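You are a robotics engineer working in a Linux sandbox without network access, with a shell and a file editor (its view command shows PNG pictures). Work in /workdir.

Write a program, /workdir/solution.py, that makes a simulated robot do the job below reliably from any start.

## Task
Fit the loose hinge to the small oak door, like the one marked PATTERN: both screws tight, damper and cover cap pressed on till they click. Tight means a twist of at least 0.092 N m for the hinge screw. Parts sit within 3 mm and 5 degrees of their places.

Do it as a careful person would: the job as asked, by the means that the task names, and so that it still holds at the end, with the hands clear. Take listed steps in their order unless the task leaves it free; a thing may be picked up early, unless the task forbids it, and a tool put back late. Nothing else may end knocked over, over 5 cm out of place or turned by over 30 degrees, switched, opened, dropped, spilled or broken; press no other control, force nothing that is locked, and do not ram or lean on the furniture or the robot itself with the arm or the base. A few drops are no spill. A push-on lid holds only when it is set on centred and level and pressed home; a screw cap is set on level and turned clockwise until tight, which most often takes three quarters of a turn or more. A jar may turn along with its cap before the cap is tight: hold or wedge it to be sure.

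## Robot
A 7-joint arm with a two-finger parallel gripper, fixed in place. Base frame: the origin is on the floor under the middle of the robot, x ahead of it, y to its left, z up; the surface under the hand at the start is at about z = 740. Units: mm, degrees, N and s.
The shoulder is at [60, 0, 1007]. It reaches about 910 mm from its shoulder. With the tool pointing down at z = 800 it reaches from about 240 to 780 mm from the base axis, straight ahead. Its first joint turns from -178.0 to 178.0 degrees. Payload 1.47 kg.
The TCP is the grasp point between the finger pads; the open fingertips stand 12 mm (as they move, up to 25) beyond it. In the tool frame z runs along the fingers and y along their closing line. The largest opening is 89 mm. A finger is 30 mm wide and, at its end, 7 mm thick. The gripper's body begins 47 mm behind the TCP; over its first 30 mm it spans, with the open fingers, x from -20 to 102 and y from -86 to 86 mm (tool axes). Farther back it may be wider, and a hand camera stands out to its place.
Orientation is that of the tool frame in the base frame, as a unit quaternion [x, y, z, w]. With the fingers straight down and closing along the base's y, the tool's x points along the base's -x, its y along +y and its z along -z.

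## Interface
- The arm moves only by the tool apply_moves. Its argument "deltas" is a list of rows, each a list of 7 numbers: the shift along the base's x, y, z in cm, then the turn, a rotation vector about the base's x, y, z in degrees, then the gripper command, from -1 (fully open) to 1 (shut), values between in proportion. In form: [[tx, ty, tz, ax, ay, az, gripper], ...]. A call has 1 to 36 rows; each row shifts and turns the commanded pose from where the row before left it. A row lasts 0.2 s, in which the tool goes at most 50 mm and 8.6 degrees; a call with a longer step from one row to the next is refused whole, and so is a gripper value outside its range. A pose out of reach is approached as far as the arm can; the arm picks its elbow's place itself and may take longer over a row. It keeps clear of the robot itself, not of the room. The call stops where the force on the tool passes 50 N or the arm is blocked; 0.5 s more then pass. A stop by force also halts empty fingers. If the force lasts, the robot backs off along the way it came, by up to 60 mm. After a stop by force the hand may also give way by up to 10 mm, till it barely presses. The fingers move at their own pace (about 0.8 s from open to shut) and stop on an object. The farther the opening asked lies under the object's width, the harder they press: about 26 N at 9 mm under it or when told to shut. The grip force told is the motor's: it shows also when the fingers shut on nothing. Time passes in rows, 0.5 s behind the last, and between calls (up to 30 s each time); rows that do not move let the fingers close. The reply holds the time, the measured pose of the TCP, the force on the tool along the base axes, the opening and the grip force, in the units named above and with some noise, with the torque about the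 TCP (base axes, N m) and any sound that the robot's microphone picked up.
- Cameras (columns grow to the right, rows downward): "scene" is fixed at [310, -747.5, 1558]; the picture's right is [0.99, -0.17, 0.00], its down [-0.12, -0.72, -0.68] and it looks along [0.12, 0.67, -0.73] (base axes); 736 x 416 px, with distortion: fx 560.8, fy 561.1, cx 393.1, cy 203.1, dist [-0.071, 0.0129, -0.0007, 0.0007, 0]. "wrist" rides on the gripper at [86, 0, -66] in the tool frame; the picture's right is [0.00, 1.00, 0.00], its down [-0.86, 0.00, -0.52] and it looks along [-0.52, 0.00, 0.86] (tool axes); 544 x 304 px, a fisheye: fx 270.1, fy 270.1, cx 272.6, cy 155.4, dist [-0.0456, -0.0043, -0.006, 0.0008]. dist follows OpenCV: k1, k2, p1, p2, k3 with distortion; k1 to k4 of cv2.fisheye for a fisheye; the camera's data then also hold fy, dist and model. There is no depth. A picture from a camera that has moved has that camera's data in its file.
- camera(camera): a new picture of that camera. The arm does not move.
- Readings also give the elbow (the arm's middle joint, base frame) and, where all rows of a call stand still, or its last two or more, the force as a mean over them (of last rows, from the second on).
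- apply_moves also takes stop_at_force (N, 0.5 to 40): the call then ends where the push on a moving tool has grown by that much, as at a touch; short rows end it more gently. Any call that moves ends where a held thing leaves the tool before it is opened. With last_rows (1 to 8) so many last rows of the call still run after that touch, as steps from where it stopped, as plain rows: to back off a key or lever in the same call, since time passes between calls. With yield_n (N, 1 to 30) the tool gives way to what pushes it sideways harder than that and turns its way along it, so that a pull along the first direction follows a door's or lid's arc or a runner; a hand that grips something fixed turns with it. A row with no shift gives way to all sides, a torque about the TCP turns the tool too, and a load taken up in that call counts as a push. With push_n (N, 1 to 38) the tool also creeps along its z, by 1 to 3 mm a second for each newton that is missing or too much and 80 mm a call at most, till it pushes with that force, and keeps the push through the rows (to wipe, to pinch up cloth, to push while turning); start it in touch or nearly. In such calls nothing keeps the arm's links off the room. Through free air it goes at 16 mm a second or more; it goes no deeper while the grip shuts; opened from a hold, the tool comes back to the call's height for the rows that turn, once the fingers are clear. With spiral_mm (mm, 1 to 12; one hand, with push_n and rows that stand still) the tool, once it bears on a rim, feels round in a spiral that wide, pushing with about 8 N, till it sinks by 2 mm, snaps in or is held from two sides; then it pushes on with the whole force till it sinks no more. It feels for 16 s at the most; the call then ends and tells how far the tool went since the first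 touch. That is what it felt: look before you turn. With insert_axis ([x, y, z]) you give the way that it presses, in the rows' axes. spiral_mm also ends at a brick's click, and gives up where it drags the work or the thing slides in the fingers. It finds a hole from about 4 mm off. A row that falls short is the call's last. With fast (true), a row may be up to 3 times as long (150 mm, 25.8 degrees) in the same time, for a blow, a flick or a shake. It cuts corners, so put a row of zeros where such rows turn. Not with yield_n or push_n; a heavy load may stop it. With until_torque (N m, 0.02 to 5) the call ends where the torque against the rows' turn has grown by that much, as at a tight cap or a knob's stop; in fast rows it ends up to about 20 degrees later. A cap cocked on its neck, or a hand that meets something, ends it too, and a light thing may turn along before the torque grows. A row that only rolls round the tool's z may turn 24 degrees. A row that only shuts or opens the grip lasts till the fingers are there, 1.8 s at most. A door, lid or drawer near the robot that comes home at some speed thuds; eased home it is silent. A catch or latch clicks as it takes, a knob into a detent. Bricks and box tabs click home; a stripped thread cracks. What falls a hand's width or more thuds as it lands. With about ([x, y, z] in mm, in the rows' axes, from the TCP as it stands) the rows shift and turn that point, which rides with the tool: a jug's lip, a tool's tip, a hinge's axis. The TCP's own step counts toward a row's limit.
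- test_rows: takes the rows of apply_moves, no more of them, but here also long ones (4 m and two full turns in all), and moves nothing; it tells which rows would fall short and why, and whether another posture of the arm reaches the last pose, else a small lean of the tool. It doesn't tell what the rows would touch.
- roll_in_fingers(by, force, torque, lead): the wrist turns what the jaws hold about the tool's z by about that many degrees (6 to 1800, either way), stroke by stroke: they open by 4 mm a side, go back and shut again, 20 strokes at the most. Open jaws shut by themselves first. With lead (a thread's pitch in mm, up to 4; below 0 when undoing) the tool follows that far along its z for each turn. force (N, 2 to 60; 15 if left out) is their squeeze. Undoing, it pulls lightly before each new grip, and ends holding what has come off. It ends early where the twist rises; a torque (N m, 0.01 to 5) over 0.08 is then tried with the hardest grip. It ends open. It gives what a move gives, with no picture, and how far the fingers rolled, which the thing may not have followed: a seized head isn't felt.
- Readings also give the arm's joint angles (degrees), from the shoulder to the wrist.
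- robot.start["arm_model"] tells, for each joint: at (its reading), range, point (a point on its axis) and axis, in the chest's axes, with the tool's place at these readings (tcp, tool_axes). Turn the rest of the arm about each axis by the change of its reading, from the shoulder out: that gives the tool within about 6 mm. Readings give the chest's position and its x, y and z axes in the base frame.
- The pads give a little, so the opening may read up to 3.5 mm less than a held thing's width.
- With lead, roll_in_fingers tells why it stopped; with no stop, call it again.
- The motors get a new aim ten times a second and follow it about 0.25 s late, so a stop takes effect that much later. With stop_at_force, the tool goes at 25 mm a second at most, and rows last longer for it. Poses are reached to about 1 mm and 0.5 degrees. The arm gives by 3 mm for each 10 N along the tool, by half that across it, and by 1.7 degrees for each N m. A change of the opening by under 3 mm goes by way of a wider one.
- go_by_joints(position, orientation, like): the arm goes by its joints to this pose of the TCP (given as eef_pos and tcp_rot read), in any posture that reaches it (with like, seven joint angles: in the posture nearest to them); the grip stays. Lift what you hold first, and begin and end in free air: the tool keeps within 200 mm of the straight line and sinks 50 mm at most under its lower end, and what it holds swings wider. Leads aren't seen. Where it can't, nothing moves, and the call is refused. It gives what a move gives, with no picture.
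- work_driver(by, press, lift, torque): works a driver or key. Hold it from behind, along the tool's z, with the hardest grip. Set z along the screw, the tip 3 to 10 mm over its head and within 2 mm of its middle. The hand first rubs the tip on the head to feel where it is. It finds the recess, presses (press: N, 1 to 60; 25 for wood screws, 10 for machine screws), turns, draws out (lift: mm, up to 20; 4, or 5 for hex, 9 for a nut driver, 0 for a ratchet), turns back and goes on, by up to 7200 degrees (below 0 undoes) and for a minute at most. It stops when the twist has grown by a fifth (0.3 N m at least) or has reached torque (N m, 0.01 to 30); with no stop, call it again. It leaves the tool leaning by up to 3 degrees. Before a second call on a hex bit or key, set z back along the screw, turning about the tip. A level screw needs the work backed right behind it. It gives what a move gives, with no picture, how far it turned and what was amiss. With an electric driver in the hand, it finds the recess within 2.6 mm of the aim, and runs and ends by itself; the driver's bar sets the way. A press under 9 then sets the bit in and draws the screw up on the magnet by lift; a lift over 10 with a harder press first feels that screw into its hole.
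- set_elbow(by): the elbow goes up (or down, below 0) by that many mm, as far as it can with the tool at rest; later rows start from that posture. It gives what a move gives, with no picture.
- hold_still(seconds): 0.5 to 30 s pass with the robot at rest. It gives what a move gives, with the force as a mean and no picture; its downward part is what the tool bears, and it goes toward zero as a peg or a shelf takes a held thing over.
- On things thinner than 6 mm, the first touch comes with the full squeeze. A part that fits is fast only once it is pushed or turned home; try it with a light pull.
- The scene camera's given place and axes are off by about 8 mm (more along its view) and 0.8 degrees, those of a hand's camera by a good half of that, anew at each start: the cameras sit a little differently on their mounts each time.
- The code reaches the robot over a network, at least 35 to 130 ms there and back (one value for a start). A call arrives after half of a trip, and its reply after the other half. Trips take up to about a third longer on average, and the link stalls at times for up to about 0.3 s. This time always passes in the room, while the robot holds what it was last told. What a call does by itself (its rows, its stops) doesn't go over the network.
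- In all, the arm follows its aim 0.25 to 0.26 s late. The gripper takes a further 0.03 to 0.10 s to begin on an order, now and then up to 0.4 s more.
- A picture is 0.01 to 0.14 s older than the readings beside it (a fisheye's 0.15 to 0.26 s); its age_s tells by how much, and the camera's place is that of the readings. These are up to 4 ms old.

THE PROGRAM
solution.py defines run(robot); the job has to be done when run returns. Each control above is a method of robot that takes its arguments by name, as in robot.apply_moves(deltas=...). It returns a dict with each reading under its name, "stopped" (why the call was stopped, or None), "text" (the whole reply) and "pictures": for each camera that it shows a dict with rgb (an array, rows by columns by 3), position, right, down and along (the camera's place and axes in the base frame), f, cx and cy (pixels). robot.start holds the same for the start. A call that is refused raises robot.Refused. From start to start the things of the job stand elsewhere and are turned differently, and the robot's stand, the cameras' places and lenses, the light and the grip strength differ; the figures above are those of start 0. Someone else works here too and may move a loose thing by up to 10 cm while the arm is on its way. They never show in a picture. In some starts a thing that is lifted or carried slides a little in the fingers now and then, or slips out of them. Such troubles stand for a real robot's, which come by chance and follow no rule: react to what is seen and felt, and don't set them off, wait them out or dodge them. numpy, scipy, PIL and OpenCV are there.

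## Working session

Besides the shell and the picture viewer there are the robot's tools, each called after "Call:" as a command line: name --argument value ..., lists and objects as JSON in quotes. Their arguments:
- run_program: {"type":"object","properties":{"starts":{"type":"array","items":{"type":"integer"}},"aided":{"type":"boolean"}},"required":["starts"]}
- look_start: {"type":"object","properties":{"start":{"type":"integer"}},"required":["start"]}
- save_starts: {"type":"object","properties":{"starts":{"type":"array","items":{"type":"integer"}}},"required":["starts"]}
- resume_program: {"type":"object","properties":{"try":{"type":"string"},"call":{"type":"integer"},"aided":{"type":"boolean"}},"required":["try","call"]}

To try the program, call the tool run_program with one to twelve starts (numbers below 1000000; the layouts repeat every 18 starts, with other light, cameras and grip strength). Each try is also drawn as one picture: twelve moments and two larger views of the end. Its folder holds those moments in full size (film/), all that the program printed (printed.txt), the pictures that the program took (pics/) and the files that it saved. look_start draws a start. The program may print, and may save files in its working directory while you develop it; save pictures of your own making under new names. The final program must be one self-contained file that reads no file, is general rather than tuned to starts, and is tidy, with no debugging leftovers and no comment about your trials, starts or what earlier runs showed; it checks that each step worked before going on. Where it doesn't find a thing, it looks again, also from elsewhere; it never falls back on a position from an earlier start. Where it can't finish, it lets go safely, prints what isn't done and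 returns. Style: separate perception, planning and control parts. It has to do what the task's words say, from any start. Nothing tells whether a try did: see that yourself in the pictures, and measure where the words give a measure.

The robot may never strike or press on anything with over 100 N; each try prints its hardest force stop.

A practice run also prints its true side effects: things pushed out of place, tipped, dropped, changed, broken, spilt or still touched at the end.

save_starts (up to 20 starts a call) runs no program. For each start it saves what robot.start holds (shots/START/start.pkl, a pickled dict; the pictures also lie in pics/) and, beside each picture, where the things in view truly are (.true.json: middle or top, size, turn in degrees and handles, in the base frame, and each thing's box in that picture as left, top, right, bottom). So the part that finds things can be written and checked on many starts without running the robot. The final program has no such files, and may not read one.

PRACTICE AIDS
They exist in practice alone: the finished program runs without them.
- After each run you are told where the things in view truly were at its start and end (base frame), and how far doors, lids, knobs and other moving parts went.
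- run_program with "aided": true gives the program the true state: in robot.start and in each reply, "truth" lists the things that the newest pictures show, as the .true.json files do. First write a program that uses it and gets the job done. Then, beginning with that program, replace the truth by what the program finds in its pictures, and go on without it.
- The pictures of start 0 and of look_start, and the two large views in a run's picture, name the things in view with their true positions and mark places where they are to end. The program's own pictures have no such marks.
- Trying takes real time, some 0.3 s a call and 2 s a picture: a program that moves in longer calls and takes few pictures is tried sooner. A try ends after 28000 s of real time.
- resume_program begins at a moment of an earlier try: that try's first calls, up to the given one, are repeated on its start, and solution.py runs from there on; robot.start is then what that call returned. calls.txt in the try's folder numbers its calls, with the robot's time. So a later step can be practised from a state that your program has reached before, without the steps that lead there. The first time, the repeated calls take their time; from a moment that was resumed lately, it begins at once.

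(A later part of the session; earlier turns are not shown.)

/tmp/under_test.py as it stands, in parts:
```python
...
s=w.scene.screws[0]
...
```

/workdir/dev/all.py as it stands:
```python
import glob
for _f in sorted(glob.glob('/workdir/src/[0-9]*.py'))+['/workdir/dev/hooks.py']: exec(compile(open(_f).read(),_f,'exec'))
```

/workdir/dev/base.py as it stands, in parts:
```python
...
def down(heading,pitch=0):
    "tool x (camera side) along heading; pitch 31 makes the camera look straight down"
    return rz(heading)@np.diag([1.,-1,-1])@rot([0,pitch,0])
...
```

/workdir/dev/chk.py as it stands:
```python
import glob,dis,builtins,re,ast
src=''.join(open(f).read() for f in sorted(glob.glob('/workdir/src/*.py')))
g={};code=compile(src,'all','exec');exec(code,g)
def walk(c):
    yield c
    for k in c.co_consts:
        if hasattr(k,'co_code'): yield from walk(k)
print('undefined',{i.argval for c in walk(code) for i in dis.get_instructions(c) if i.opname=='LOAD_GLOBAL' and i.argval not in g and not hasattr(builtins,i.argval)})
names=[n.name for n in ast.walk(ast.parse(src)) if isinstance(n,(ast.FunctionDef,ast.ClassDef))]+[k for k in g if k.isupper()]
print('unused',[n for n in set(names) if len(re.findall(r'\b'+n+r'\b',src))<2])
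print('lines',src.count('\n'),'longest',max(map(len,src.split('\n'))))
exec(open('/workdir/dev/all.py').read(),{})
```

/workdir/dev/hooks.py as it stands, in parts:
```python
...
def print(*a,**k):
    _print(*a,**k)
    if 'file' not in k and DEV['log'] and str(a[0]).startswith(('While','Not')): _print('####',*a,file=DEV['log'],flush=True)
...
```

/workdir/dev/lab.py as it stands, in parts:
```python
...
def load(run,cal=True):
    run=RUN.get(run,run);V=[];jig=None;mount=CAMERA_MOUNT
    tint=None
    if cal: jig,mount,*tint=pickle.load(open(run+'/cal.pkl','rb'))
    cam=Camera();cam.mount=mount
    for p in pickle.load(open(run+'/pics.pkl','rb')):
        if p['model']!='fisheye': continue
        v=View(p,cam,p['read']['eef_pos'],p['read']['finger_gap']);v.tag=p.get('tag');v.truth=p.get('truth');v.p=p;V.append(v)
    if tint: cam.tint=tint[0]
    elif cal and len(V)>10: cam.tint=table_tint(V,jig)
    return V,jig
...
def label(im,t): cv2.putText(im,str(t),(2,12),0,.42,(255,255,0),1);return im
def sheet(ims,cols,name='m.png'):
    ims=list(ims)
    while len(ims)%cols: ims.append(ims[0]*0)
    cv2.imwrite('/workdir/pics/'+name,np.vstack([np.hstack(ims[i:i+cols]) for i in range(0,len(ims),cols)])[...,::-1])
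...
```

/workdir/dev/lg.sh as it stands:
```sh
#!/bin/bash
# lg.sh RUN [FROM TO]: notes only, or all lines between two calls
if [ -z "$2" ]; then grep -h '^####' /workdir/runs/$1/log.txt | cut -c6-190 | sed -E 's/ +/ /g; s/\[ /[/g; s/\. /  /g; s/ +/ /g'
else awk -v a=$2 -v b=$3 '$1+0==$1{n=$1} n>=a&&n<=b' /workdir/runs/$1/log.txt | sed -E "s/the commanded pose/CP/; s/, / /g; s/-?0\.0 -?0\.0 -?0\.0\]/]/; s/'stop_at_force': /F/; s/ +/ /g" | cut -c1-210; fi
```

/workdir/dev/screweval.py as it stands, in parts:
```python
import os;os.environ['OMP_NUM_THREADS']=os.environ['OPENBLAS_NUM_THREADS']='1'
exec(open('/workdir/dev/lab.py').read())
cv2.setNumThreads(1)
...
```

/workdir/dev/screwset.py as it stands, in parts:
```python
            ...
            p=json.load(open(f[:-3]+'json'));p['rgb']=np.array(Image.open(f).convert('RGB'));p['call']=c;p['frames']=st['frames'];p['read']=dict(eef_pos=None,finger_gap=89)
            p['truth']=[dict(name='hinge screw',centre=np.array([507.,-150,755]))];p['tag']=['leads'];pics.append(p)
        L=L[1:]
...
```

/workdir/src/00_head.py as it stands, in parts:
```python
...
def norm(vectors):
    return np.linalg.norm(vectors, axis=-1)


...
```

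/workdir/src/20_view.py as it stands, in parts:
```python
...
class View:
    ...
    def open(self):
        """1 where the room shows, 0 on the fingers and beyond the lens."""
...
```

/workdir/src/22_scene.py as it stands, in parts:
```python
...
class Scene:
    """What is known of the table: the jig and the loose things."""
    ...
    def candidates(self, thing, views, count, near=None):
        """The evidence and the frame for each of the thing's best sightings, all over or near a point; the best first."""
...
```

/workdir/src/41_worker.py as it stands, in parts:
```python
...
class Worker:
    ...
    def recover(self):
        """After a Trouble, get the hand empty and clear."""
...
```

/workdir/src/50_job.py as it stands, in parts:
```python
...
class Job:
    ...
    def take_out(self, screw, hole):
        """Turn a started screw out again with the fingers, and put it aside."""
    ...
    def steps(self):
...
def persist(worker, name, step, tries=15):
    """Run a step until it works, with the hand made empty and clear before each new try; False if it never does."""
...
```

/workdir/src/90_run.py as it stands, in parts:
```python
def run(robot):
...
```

```bash
cd /workdir && cat > dev/surveyeval.py <<'EOF'
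import os;os.environ['OMP_NUM_THREADS']=os.environ['OPENBLAS_NUM_THREADS']='1'
exec(open('/workdir/dev/lab.py').read())
cv2.setNumThreads(1)
def one(run):
    try:
        V,jig=load(run)
    except Exception as e: return run+' '+repr(e)
    W=V[:11];s=Scene(jig);out=[]
    T=[t for v in W for t in v.truth or []]
    for th,key in zip(s.parts,('hinge','damper','cap','hinge screw','hinge screw')):
        r=s.candidates(th,W,3);th.frame=r[0][1] if r else None
        ts=[np.array(t['centre'],float) for t in T if key in t['name'] and (key!='hinge' or 'screw' not in t['name'])]
        out.append('None' if not r else '%.2f/%.2f:%d'%(r[0][0],r[1][0] if len(r)>1 else 0,min([norm(t-th.middle) for t in ts]+[999])))
    return run[5:]+' '+'  '.join(out)
import multiprocessing as mp
runs=[r for r in sorted(glob.glob('runs/0[56]*_start*')) if os.path.exists(r+'/cal.pkl') and os.path.exists(r+'/pics.pkl') and r[5:8] in sys.argv[1:]]
with mp.Pool(2) as p:
    for o in p.imap(one,runs): print(o)
EOF
time python3 dev/surveyeval.py 057 061 065; cat /tmp/under_test.py; cat dev/mk.sh; grep -n "step\|state" runs/065_start147/log.txt | head -20; ls runs | grep 065
```

```text
057_start100 1.58/0.60:0  1.45/1.03:0  1.42/1.42:0  1.83/1.11:1  1.11/0.00:0
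057_start101 1.43/0.63:0  1.54/1.24:0  1.65/1.27:0  1.56/1.19:1  1.19/0.00:1
057_start105 1.65/0.00:1  1.52/1.19:0  1.10/1.07:1  2.16/1.65:0  1.65/0.53:1
057_start111 1.84/0.69:0  1.27/1.02:0  1.53/1.20:0  1.66/1.31:1  1.31/0.52:1
057_start92 1.11/0.41:1  1.43/0.74:0  1.53/1.51:0  1.57/1.05:2  1.05/0.48:7
057_start93 1.81/0.93:1  1.29/1.11:0  1.47/1.02:0  1.79/1.32:2  1.32/0.49:1
057_start94 1.59/0.61:1  1.48/0.30:0  1.54/1.48:1  1.64/1.25:1  1.25/0.00:3
057_start95 1.96/0.00:1  1.47/0.00:1  1.58/1.51:0  1.28/1.03:1  1.03/0.54:6
057_start96 1.69/0.62:1  1.41/1.11:0  1.44/1.42:1  1.71/0.42:1  0.42/0.00:41
057_start97 1.65/0.00:1  1.32/0.86:0  1.16/1.11:1  1.30/1.14:1  1.14/0.00:1
057_start98 1.29/0.00:1  1.48/0.40:0  1.30/1.14:1  1.58/1.16:1  1.16/0.40:0
057_start99 1.86/0.00:0  1.49/1.17:0  1.70/1.66:0  1.69/1.36:1  1.36/0.00:1
061_start113 1.82/0.00:1  1.47/0.54:1  1.64/0.00:1  1.36/1.31:1  1.31/0.52:1
061_start118 1.58/0.53:0  1.44/0.00:1  1.53/1.50:0  1.74/0.72:2  0.72/0.00:1
061_start124 1.70/0.00:1  1.51/1.19:1  1.57/1.46:0  1.99/1.35:0  1.35/0.00:2
061_start125 1.74/0.73:1  1.33/1.03:0  1.63/1.44:0  1.16/1.07:1  1.07/0.00:1
061_start126 1.20/0.00:1  1.39/0.45:1  1.57/1.11:1  1.06/1.02:3  1.02/0.29:2
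061_start127 1.52/0.68:1  1.60/0.42:0  1.46/1.39:0  2.57/2.19:1  2.19/0.55:0
061_start128 1.37/0.00:1  1.56/1.08:1  1.58/1.47:0  2.08/0.65:1  0.65/0.00:195
061_start129 1.81/0.00:0  1.26/1.03:0  1.53/1.28:0  1.79/1.37:1  1.37/0.49:1
061_start130 1.68/0.59:1  1.38/1.09:1  1.51/1.50:0  1.77/1.06:1  1.06/0.00:3
061_start131 1.95/0.81:1  1.49/1.09:0  1.60/1.51:1  1.80/1.55:1  1.55/0.50:1
061_start132 1.78/0.00:1  1.43/0.91:0  1.73/1.54:0  1.37/1.27:1  1.27/0.33:1
061_start136 1.68/0.00:0  1.57/1.17:0  1.45/1.38:0  1.60/1.07:1  1.07/0.00:1
065_start137 1.50/0.00:0  1.58/0.86:0  1.41/0.88:0  2.04/1.79:1  1.79/0.35:1
065_start138 1.37/0.00:1  1.44/1.09:0  1.53/0.00:1  1.65/1.28:1  1.28/0.56:1
065_start139 1.40/0.52:1  1.51/1.19:0  1.47/1.10:0  2.22/1.91:0  1.91/0.65:1
065_start140 1.28/0.65:0  1.32/1.04:1  1.77/1.75:0  1.74/1.58:1  1.58/0.00:1
065_start141 1.24/0.00:1  1.51/1.08:0  1.36/1.33:0  2.31/2.16:0  2.16/0.36:0
065_start142 1.56/0.74:1  1.42/0.43:0  1.57/1.47:0  1.91/1.17:0  1.17/0.00:2
065_start143 1.54/0.67:1  1.43/0.00:0  1.55/1.42:0  1.32/1.01:1  1.01/0.00:1
065_start144 1.52/0.00:1  1.53/0.34:0  1.49/1.44:0  1.84/1.78:1  1.78/0.70:1
065_start146 1.46/0.00:1  1.53/1.06:0  1.59/1.56:0  1.75/1.18:1  1.18/0.00:1
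065_start147 1.87/0.65:0  1.22/1.00:0  1.41/1.16:0  1.91/1.14:1  1.14/0.52:1
065_start148 1.78/0.75:1  1.33/0.51:1  1.43/1.37:0  1.49/0.98:1  0.98/0.00:1
065_start154 1.38/0.73:0  1.51/0.00:1  1.52/1.48:0  1.67/1.10:3  1.10/0.36:1
DEV['limit']=420;DEV['t0']=time.time();DEV['verbose']=0
persist(w,*j.steps()[1])
s=w.scene.screws[0]
persist(w,'out',lambda:j.take_out(s,j.holes[s]),1)
print(j.hinge_sits(180))
#!/bin/bash
# mk.sh RUN CALL FIRST [LAST] [extra code]
cat > /workdir/solution.py <<EOT
exec(open('/workdir/dev/all.py').read())
def run(robot):
    w,j=restore(robot,'$1',$2);DEV['verbose']=1
    $5
    try:
        for step in j.steps()[$3:$4]:
            if not persist(w,*step): break
    except Exception: traceback.print_exc(file=__import__('sys').stdout,limit=-3)
    checkpoint('end');dump()
EOT
065_start137
065_start138
065_start139
065_start140
065_start141
065_start142
065_start143
065_start144
065_start146
065_start147
065_start148
065_start154
real	6m46.686s
user	13m20.940s
sys	0m1.398s
```

```bash
cd /workdir; ls runs/065_start140/ | head -30; grep -n "=====\|set the\|seat the" runs/065_start140/log.txt | head; cat dev/all.py | head -80
```

```text
cal.pkl
calls.txt
film
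film.png
log.txt
pics
pics.pkl
printed.txt
solution.py
state_137.pkl
state_288.pkl
state_317.pkl
state_386.pkl
state_406.pkl
state_416.pkl
state_44.pkl
state_472.pkl
state_505.pkl
state_78.pkl
30:#### [44] == seat the hinge clock 69.3 real 143
63:#### [78] == set the first screw clock 115.6 real 208
125:#### [137] == set the second screw clock 255.2 real 373
164:#### While trying to set the second screw: the screw is no longer where it was.
import glob
for _f in sorted(glob.glob('/workdir/src/[0-9]*.py'))+['/workdir/dev/hooks.py']: exec(compile(open(_f).read(),_f,'exec'))
```

```bash
cd /workdir && cat dev/hooks.py | grep -n "def restore" -A22; grep -n "def checkpoint" -A10 dev/hooks.py
```

```text
64:def restore(robot,run,call):
65-    st=pickle.load(open(f'/workdir/runs/{run}/state_{call}.pkl','rb'));spy=Spy(robot);spy.start['arm_model']=pickle.load(open('/workdir/shots/0/start.pkl','rb'))['arm_model']
66-    w=DEV['worker']=Worker(spy);vars(w.kinematics).update(st['kin']);vars(w.arm.camera).update(st['cam']);w.scene=Scene(st['jig']);things=w.scene.parts+[w.scene.driver]
67-    for t,f in zip(things,st['frames']): t.frame=f
68-    w.arm.aim,w.arm.opening,w.hold=st['aim'],st['opening'],st['hold'];w.first_hold=w.hold;w.held=None if st['held'] is None else things[st['held']];DEV['call']=call
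69-    j=DEV['job']=Job(w);j.proud={things[k]:v for k,v in st['proud'].items()};j.fast={things[k] for k in st.get('fast',[])};return w,j
70-def dump():
71-    w=DEV['worker'];pickle.dump(DEV['pics'],open('pics.pkl','wb'))
72-    if w.scene: pickle.dump((w.scene.jig,w.arm.camera.mount,w.arm.camera.tint),open('cal.pkl','wb'))
73-
74-after(Worker,'__init__',lambda r,w,*a:DEV.update(worker=w))
75-after(Job,'__init__',lambda r,j,*a:DEV.update(job=j))
76-_persist,_run=persist,run
77-def persist(w,name,*a):
78-    if w.scene: checkpoint(name)
79-    return _persist(w,name,*a)
80-_print=print
81-def print(*a,**k):
82-    _print(*a,**k)
83-    if 'file' not in k and DEV['log'] and str(a[0]).startswith(('While','Not')): _print('####',*a,file=DEV['log'],flush=True)
84-def run(robot):
85-    DEV['t0']=time.time()
86-    try: _run(Spy(robot))
57:def checkpoint(tag):
58-    w,j=DEV['worker'],DEV['job'];s=w.scene
59-    if DEV['pics'] and DEV['pics'][-1]['call']==DEV['call']: w.arm.move(w.arm.aim,rest=1)
60-    things=s.parts+[s.driver]
61-    pickle.dump(dict(jig=s.jig,cam=vars(w.arm.camera),frames=[t.frame for t in things],kin=vars(w.kinematics),aim=w.arm.aim,opening=w.arm.opening,hold=w.hold,held=things.index(w.held) if w.held else None,
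62-        proud={things.index(k):v for k,v in j.proud.items()} if j else {},fast=[things.index(k) for k in j.fast] if j else []),open('state_%d.pkl'%DEV['call'],'wb'))
63-    say('==',tag,'clock',w.arm.reading['clock'],'real %.0f'%(time.time()-DEV['t0']))
64-def restore(robot,run,call):
65-    st=pickle.load(open(f'/workdir/runs/{run}/state_{call}.pkl','rb'));spy=Spy(robot);spy.start['arm_model']=pickle.load(open('/workdir/shots/0/start.pkl','rb'))['arm_model']
66-    w=DEV['worker']=Worker(spy);vars(w.kinematics).update(st['kin']);vars(w.arm.camera).update(st['cam']);w.scene=Scene(st['jig']);things=w.scene.parts+[w.scene.driver]
67-    for t,f in zip(things,st['frames']): t.frame=f
```

```bash
cd /workdir && cat > /tmp/under_test.py <<'EOF'
DEV['limit']=420;DEV['t0']=time.time();DEV['verbose']=1
s=w.scene.screws[0];j.down.add(s);print('proud',j.proud[s])
persist(w,'out',lambda:j.take_out(s,j.holes[s]),1)
DEV['verbose']=0
w.recover()
persist(w,*j.steps()[1])
EOF
dev/mk.sh 065_start140 137 2 2 "exec(open('/tmp/under_test.py').read(),dict(globals(),w=w,j=j))"
```

```text
(no output)
```

Call:
resume_program --try "065_start140" --call 137 --aided true

```text
start 140: the program ran to its end; ended at 695 s after 198 calls; force stops 0; side effects: none; picture: runs/075_start140/film.png
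truly, at the start (base frame, mm): loose cup hinge middle [546.0, -472.0, 755.0], turned 169.0 degrees; clip-on damper middle [269.0, -419.0, 750.0], turned 9.0 degrees; hinge cover cap middle [200.0, -356.0, 746.0], turned -88.0 degrees; orange cross screwdriver middle [165.0, -738.0, 833.0], turned -45.0 degrees
truly, at the end (base frame, mm): loose cup hinge middle [207.0, -596.0, 776.0], turned -135.0 degrees; hinge screw middle [254.0, -609.0, 771.0], turned 72.0 degrees; hinge screw middle [17.0, -559.0, 748.0], turned 167.0 degrees; clip-on damper middle [269.0, -419.0, 750.0], turned 9.0 degrees; hinge cover cap middle [200.0, -356.0, 746.0], turned -88.0 degrees; orange cross screwdriver middle [165.0, -738.0, 833.0], turned -45.0 degrees; yellow plug middle [85.0, -780.0, 746.0], turned 139.0 degrees; red plug middle [44.0, -822.0, 746.0], turned -180.0 degrees; red link lead middle [-76.0, -860.0, 743.0]
proud 1.5361099056068461
[137] == out clock 255.2 real 0
[137] finger pitch 0 stroke 135
[168] grip screw (array([ 5.8,  1.6, 18.5, 15. ,  0. , -0. ]), 9, 12, -10)
[173] shows screw True 0.72 mid [ 6.  24.  38.3] true [ 6.3 24.1 38.8] yaw -177 tilt 0
[179] lower screw -0.5 [ 0.03 -0.35] 
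While trying to set the first screw: the screw is no longer where it was.
```

```bash
cd /workdir && dev/lg.sh 075_start140 2>/dev/null | cut -c1-200 | head -70
```

```text
[137] == out clock 255.2 real 0
[137] finger pitch 0 stroke 135
[168] grip screw (array([5.8, 1.6, 18.5, 15 , 0 , -0 ]), 9, 12, -10)
[173] shows screw True 0.72 mid [6 24 38.3] true [6.3 24.1 38.8] yaw -177 tilt 0
[179] lower screw -0.5 [0.03 -0.35] 
[184] == set the first screw clock 431.5 real 88
[195] examine hinge at [-36 -0 36.] 1.91 [-0.2 0.2 0.7] mid [-35.7 -0.1 36.4] true [-36.2 0.1 35.8] yaw -90 tilt 0
[204] examine screw at [-139 21 8.] 1.72 [45 0 0.] mid [-139.9 20.7 8.3] true [-139.4 21.4 7.8] yaw -25 tilt 0
[204] grip screw (array([1.6, -5.8, 18.5, -75 , 0 , 0 ]), 9, 12, -10)
[208] shows screw False 0.02 mid [-139.9 20.7 8.3] true [-103.3 92.8 2.8] yaw -27 tilt 79
[218] examine screw at [-140 21 8.] none true [-103.3 92.8 2.8] yaw -27 tilt 79
[230] cands screw 1.62 [-104 93 4.] 1.41 [65 274 4.] 0.63 [5 28 34.] 0.43 [-1 -21 34.]
[241] examine screw at [-105 93 4.] 1.47 [68 80 -0.] mid [-103.9 92.1 3.9] true [-103.3 92.8 2.8] yaw -27 tilt 79
While trying to set the first screw: the screw is no longer where it was.
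[252] examine hinge at [-36 -0 36.] 1.92 [-0.2 0.1 0.7] mid [-35.8 -0.2 36.1] true [-36.2 0.1 35.8] yaw -90 tilt 0
[263] examine screw at [-104 92 4.] 1.69 [65 80 -0.] mid [-103.9 92.1 3.9] true [-103.3 92.8 2.8] yaw -27 tilt 79
[263] grip screw None
[263] grip screw None
[263] grip screw (array([-21.7, 5 , -5.2, -84.3, -29.5, 78.5]), 18, 12, 75)
[276] lower screw 0.0 [-0.12 -1.22] 
[290] examine screw at [-138 93 4.] 1.80 [155 80 0.] mid [-137 93.7 3.9] true [-137.2 94.2 2.8] yaw 61 tilt 79
[290] grip screw (array([-18.6, -0 , 15.3, 180 , 20 , -0 ]), 9, 12, 60)
[294] shows screw True 0.34 mid [-137 93.7 3.9] true [-137.2 94.2 2.8] yaw 61 tilt 79
[299] REFUSED go_by_joints it found no way there; nothing moved
[304] shows screw True 0.22 mid [5.5 24.3 51.5] true [5.6 23.4 51.8] yaw -164 tilt 1
[306] lower screw 0.1 [-0.5 0.53] 
[309] bites True
[312] finger pitch 0 stroke 135
[327] proud 3.5
[334] proud 1.4
[334] == end clock 694.9 real 250
```

```bash
cd /workdir && python3 dev/chk.py && cat src/*.py > solution.py && python3 -m py_compile solution.py && grep -n -i "open(\|truth\|pickle\|DEV\|debug\|start [0-9]" solution.py | head; cp solution.py solution_076.py
```

```text
undefined set()
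unused []
lines 1994 longest 130
383:    def open(self):
```

Call:
run_program --starts '[167,168,169,170,171,172,173,174,175,176,177,178]'

```text
start 167: the program ran to its end; ended at 849 s after 439 calls; force stops 0; side effects: none; picture: runs/076_start167/film.png
truly, at the start (base frame, mm): loose cup hinge middle [382.0, 490.0, 754.0], turned 46.0 degrees; hinge screw middle [693.0, 41.0, 748.0], turned 160.0 degrees; hinge screw middle [696.0, 85.0, 748.0], turned -101.0 degrees; clip-on damper middle [531.0, 180.0, 750.0], turned 17.0 degrees; hinge cover cap middle [428.0, 266.0, 746.0], turned -159.0 degrees; orange cross screwdriver middle [738.0, 236.0, 833.0], turned 45.0 degrees
truly, at the end (base frame, mm): loose cup hinge middle [596.0, 278.0, 776.0], turned -45.0 degrees; hinge screw middle [643.0, 291.0, 768.0], turned 119.0 degrees; hinge screw middle [609.0, 325.0, 768.0], turned -74.0 degrees; clip-on damper middle [606.0, 288.0, 795.0], turned -45.0 degrees; hinge cover cap middle [573.0, 254.0, 791.0], turned 135.0 degrees; orange cross screwdriver middle [740.0, 237.0, 833.0], turned 45.0 degrees
While trying to press the damper on: the damper is no longer where it was.
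The hinge is fitted.

start 168: the program ran to its end; ended at 789 s after 395 calls; force stops 0; side effects: none; picture: runs/076_start168/film.png
truly, at the start (base frame, mm): loose cup hinge middle [364.0, 334.0, 751.0], turned -46.0 degrees; clip-on damper middle [475.0, 643.0, 750.0], turned -69.0 degrees; hinge cover cap middle [311.0, 441.0, 746.0], turned 155.0 degrees
truly, at the end (base frame, mm): loose cup hinge middle [518.0, 275.0, 776.0], turned -90.0 degrees; clip-on damper middle [532.0, 275.0, 795.0], turned -90.0 degrees; hinge cover cap middle [485.0, 275.0, 791.0], turned -90.0 degrees
The hinge is fitted.

start 169: the program ran to its end; ended at 907 s after 472 calls; force stops 0; side effects: none; picture: runs/076_start169/film.png
truly, at the start (base frame, mm): loose cup hinge middle [761.0, 188.0, 751.0], turned 45.0 degrees; hinge screw middle [431.0, -199.0, 748.0], turned 139.0 degrees; hinge screw middle [695.0, -244.0, 748.0], turned -177.0 degrees; clip-on damper middle [449.0, -65.0, 750.0], turned -143.0 degrees; hinge cover cap middle [524.0, 159.0, 746.0], turned -131.0 degrees; orange cross screwdriver middle [589.0, -255.0, 833.0], turned 0.0 degrees
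truly, at the end (base frame, mm): loose cup hinge middle [518.0, -125.0, 776.0], turned -90.0 degrees; hinge screw middle [560.0, -101.0, 768.0], turned 125.0 degrees; hinge screw middle [561.0, -149.0, 768.0], turned 92.0 degrees; clip-on damper middle [532.0, -125.0, 795.0], turned -90.0 degrees; hinge cover cap middle [485.0, -125.0, 791.0], turned -90.0 degrees; orange cross screwdriver middle [591.0, -256.0, 833.0], turned 0.0 degrees
While trying to press the cover cap on: the cover cap has slid too far in the fingers.
The hinge is fitted.

start 170: the program ran to its end; ended at 833 s after 413 calls; force stops 0; side effects: none; picture: runs/076_start170/film.png
truly, at the start (base frame, mm): loose cup hinge middle [48.0, 646.0, 761.0], turned 170.0 degrees; hinge screw middle [281.0, 437.0, 748.0], turned 180.0 degrees; hinge screw middle [581.0, 426.0, 748.0], turned -157.0 degrees; clip-on damper middle [210.0, 484.0, 750.0], turned 27.0 degrees; hinge cover cap middle [110.0, 496.0, 746.0], turned 173.0 degrees
truly, at the end (base frame, mm): loose cup hinge middle [375.0, 568.0, 776.0], turned 0.0 degrees; clip-on damper middle [375.0, 582.0, 795.0], turned 0.0 degrees; hinge cover cap middle [375.0, 535.0, 791.0], turned -180.0 degrees
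The hinge is fitted.

start 171: the program ran to its end; ended at 799 s after 413 calls; force stops 0; side effects: none; picture: runs/076_start171/film.png
truly, at the start (base frame, mm): loose cup hinge middle [469.0, -124.0, 751.0], turned -23.0 degrees; hinge screw middle [492.0, -454.0, 748.0], turned -72.0 degrees; hinge screw middle [440.0, -196.0, 748.0], turned 167.0 degrees; clip-on damper middle [456.0, 48.0, 750.0], turned 107.0 degrees; hinge cover cap middle [552.0, 89.0, 746.0], turned 24.0 degrees; orange cross screwdriver middle [639.0, -405.0, 833.0], turned 0.0 degrees
truly, at the end (base frame, mm): loose cup hinge middle [568.0, -275.0, 776.0], turned -90.0 degrees; hinge screw middle [611.0, -299.0, 768.0], turned -106.0 degrees; hinge screw middle [611.0, -251.0, 768.0], turned -171.0 degrees; clip-on damper middle [582.0, -275.0, 795.0], turned -89.0 degrees; hinge cover cap middle [535.0, -275.0, 791.0], turned 90.0 degrees; orange cross screwdriver middle [640.0, -405.0, 833.0], turned 0.0 degrees
The hinge is fitted.

start 172: the program ran to its end; ended at 890 s after 449 calls; force stops 0; side effects: none; picture: runs/076_start172/film.png
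truly, at the start (base frame, mm): loose cup hinge middle [352.0, -51.0, 751.0], turned -33.0 degrees; hinge screw middle [395.0, -155.0, 748.0], turned -116.0 degrees; hinge screw middle [637.0, -317.0, 748.0], turned -38.0 degrees; clip-on damper middle [417.0, 163.0, 750.0], turned -32.0 degrees; hinge cover cap middle [486.0, 184.0, 746.0], turned -177.0 degrees; orange cross screwdriver middle [589.0, -305.0, 833.0], turned 0.0 degrees; yellow plug middle [562.0, -391.0, 746.0], turned -176.0 degrees; red plug middle [563.0, -450.0, 746.0], turned -135.0 degrees
truly, at the end (base frame, mm): loose cup hinge middle [518.0, -176.0, 776.0], turned -90.0 degrees; clip-on damper middle [532.0, -176.0, 795.0], turned -90.0 degrees; hinge cover cap middle [485.0, -176.0, 791.0], turned 90.0 degrees; orange cross screwdriver middle [591.0, -306.0, 833.0], turned 0.0 degrees; yellow plug middle [562.0, -391.0, 746.0], turned -176.0 degrees; red plug middle [563.0, -450.0, 746.0], turned -135.0 degrees
The hinge is fitted.

start 173: the program ran to its end; ended at 776 s after 399 calls; force stops 0; side effects: none; picture: runs/076_start173/film.png
truly, at the start (base frame, mm): loose cup hinge middle [641.0, 53.0, 762.0], turned 30.0 degrees; hinge screw middle [561.0, -466.0, 748.0], turned 83.0 degrees; hinge screw middle [451.0, -465.0, 748.0], turned 40.0 degrees; clip-on damper middle [394.0, -200.0, 750.0], turned 167.0 degrees; hinge cover cap middle [401.0, -108.0, 746.0], turned -116.0 degrees
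truly, at the end (base frame, mm): loose cup hinge middle [568.0, -275.0, 776.0], turned -90.0 degrees; clip-on damper middle [582.0, -275.0, 795.0], turned -90.0 degrees; hinge cover cap middle [535.0, -275.0, 791.0], turned 90.0 degrees
The hinge is fitted.

start 174: the program ran to its end; ended at 851 s after 404 calls; force stops 0; side effects: none; picture: runs/076_start174/film.png
truly, at the start (base frame, mm): loose cup hinge middle [623.0, 222.0, 753.0], turned 28.0 degrees; hinge screw middle [397.0, -189.0, 748.0], turned 120.0 degrees; hinge screw middle [622.0, -306.0, 748.0], turned -173.0 degrees; clip-on damper middle [432.0, 8.0, 750.0], turned 148.0 degrees; hinge cover cap middle [756.0, 160.0, 746.0], turned 14.0 degrees
truly, at the end (base frame, mm): loose cup hinge middle [518.0, -125.0, 776.0], turned -90.0 degrees; clip-on damper middle [532.0, -125.0, 795.0], turned -90.0 degrees; hinge cover cap middle [485.0, -125.0, 791.0], turned 90.0 degrees
The hinge is fitted.

start 175: the program ran to its end; ended at 862 s after 455 calls; force stops 0; side effects: none; picture: runs/076_start175/film.png
truly, at the start (base frame, mm): loose cup hinge middle [631.0, 17.0, 755.0], turned -38.0 degrees; hinge screw middle [454.0, -476.0, 748.0], turned -156.0 degrees; hinge screw middle [481.0, -176.0, 748.0], turned 174.0 degrees; clip-on damper middle [529.0, -11.0, 750.0], turned 73.0 degrees; hinge cover cap middle [417.0, -149.0, 746.0], turned -116.0 degrees
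truly, at the end (base frame, mm): loose cup hinge middle [568.0, -325.0, 776.0], turned -90.0 degrees; hinge screw middle [610.0, -349.0, 768.0], turned -1.0 degrees; hinge screw middle [611.0, -301.0, 768.0], turned -98.0 degrees; clip-on damper middle [582.0, -325.0, 795.0], turned -90.0 degrees; hinge cover cap middle [535.0, -326.0, 791.0], turned 90.0 degrees
The hinge is fitted.

start 176: the program ran to its end; ended at 1011 s after 528 calls; force stops 0; side effects: none; picture: runs/076_start176/film.png
truly, at the start (base frame, mm): loose cup hinge middle [546.0, -471.0, 755.0], turned 169.0 degrees; hinge screw middle [159.0, -527.0, 748.0], turned -144.0 degrees; hinge screw middle [18.0, -559.0, 748.0], turned 167.0 degrees; clip-on damper middle [270.0, -419.0, 750.0], turned 9.0 degrees; hinge cover cap middle [200.0, -356.0, 746.0], turned -88.0 degrees
truly, at the end (base frame, mm): loose cup hinge middle [208.0, -596.0, 776.0], turned -135.0 degrees; hinge screw middle [221.0, -643.0, 768.0], turned -108.0 degrees; hinge screw middle [254.0, -609.0, 768.0], turned -150.0 degrees; clip-on damper middle [217.0, -606.0, 795.0], turned -135.0 degrees; hinge cover cap middle [184.0, -573.0, 791.0], turned 45.0 degrees
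The hinge is fitted.

start 177: the program ran to its end; ended at 1271 s after 686 calls; force stops 0; side effects: none; picture: runs/076_start177/film.png
truly, at the start (base frame, mm): loose cup hinge middle [703.0, 130.0, 751.0], turned -116.0 degrees; clip-on damper middle [441.0, -60.0, 750.0], turned 106.0 degrees; hinge cover cap middle [660.0, 6.0, 746.0], turned 137.0 degrees; orange cross screwdriver middle [809.0, -330.0, 833.0], turned 45.0 degrees
truly, at the end (base frame, mm): loose cup hinge middle [667.0, -288.0, 776.0], turned -45.0 degrees; clip-on damper middle [677.0, -278.0, 795.0], turned -45.0 degrees; hinge cover cap middle [644.0, -312.0, 791.0], turned 136.0 degrees; orange cross screwdriver middle [809.0, -329.0, 833.0], turned 45.0 degrees
While trying to set the first screw: the screw is no longer where it was.
While trying to press the cover cap on: it slipped out of the fingers.
The hinge is fitted.

start 178: the program ran to its end; ended at 1112 s after 598 calls; force stops 0; side effects: none; picture: runs/076_start178/film.png
truly, at the start (base frame, mm): loose cup hinge middle [404.0, 147.0, 751.0], turned -64.0 degrees; hinge screw middle [746.0, -62.0, 748.0], turned -86.0 degrees; clip-on damper middle [517.0, 302.0, 750.0], turned 180.0 degrees; hinge cover cap middle [698.0, 357.0, 746.0], turned -85.0 degrees
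truly, at the end (base frame, mm): loose cup hinge middle [518.0, -24.0, 776.0], turned -91.0 degrees; clip-on damper middle [532.0, -24.0, 795.0], turned -91.0 degrees; hinge cover cap middle [485.0, -24.0, 791.0], turned -91.0 degrees
While trying to set the first screw: the screw is no longer where it was.
While trying to press the cover cap on: it slipped out of the fingers.
The hinge is fitted.
```

```bash
cd /workdir; ls runs/076_start168/film | head -20; tail -3 runs/076_start168/calls.txt | cut -c1-250; for d in runs/076_*; do echo $d $(grep -c -i "torque" $d/calls.txt); done; grep -i "torque" runs/076_start168/calls.txt | cut -c1-220 | tail -4
cat > /tmp/q5.py <<'EOF'
exec(open('/workdir/dev/lab.py').read())
import json
from PIL import Image
ims=[]
for run in sorted(glob.glob('runs/'+sys.argv[1]+'_*')):
    fs=sorted(glob.glob(run+'/pics/*_wrist.png'),key=lambda f:int(f.split('/')[-1].split('_')[0]))
    for f in fs[-2:]:
        im=np.array(Image.open(f).convert('RGB'))[:,100:444]
        ims.append(label(np.ascontiguousarray((255*(im/255.)**.8).astype(np.uint8)),run[-3:]))
sheet(ims,6)
EOF
python3 /tmp/q5.py 076
```

```text
00_0s.png
01_21s.png
02_45s.png
03_112s.png
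04_146s.png
05_190s.png
06_242s.png
07_302s.png
08_376s.png
09_520s.png
10_642s.png
11_789s.png
393 784.6 s apply_moves
394 785.6 s apply_moves
395 788.6 s go_by_joints
runs/076_start167 0
runs/076_start168 0
runs/076_start169 0
runs/076_start170 0
runs/076_start171 0
runs/076_start172 0
runs/076_start173 0
runs/076_start174 0
runs/076_start175 0
runs/076_start176 0
runs/076_start177 0
runs/076_start178 0
```

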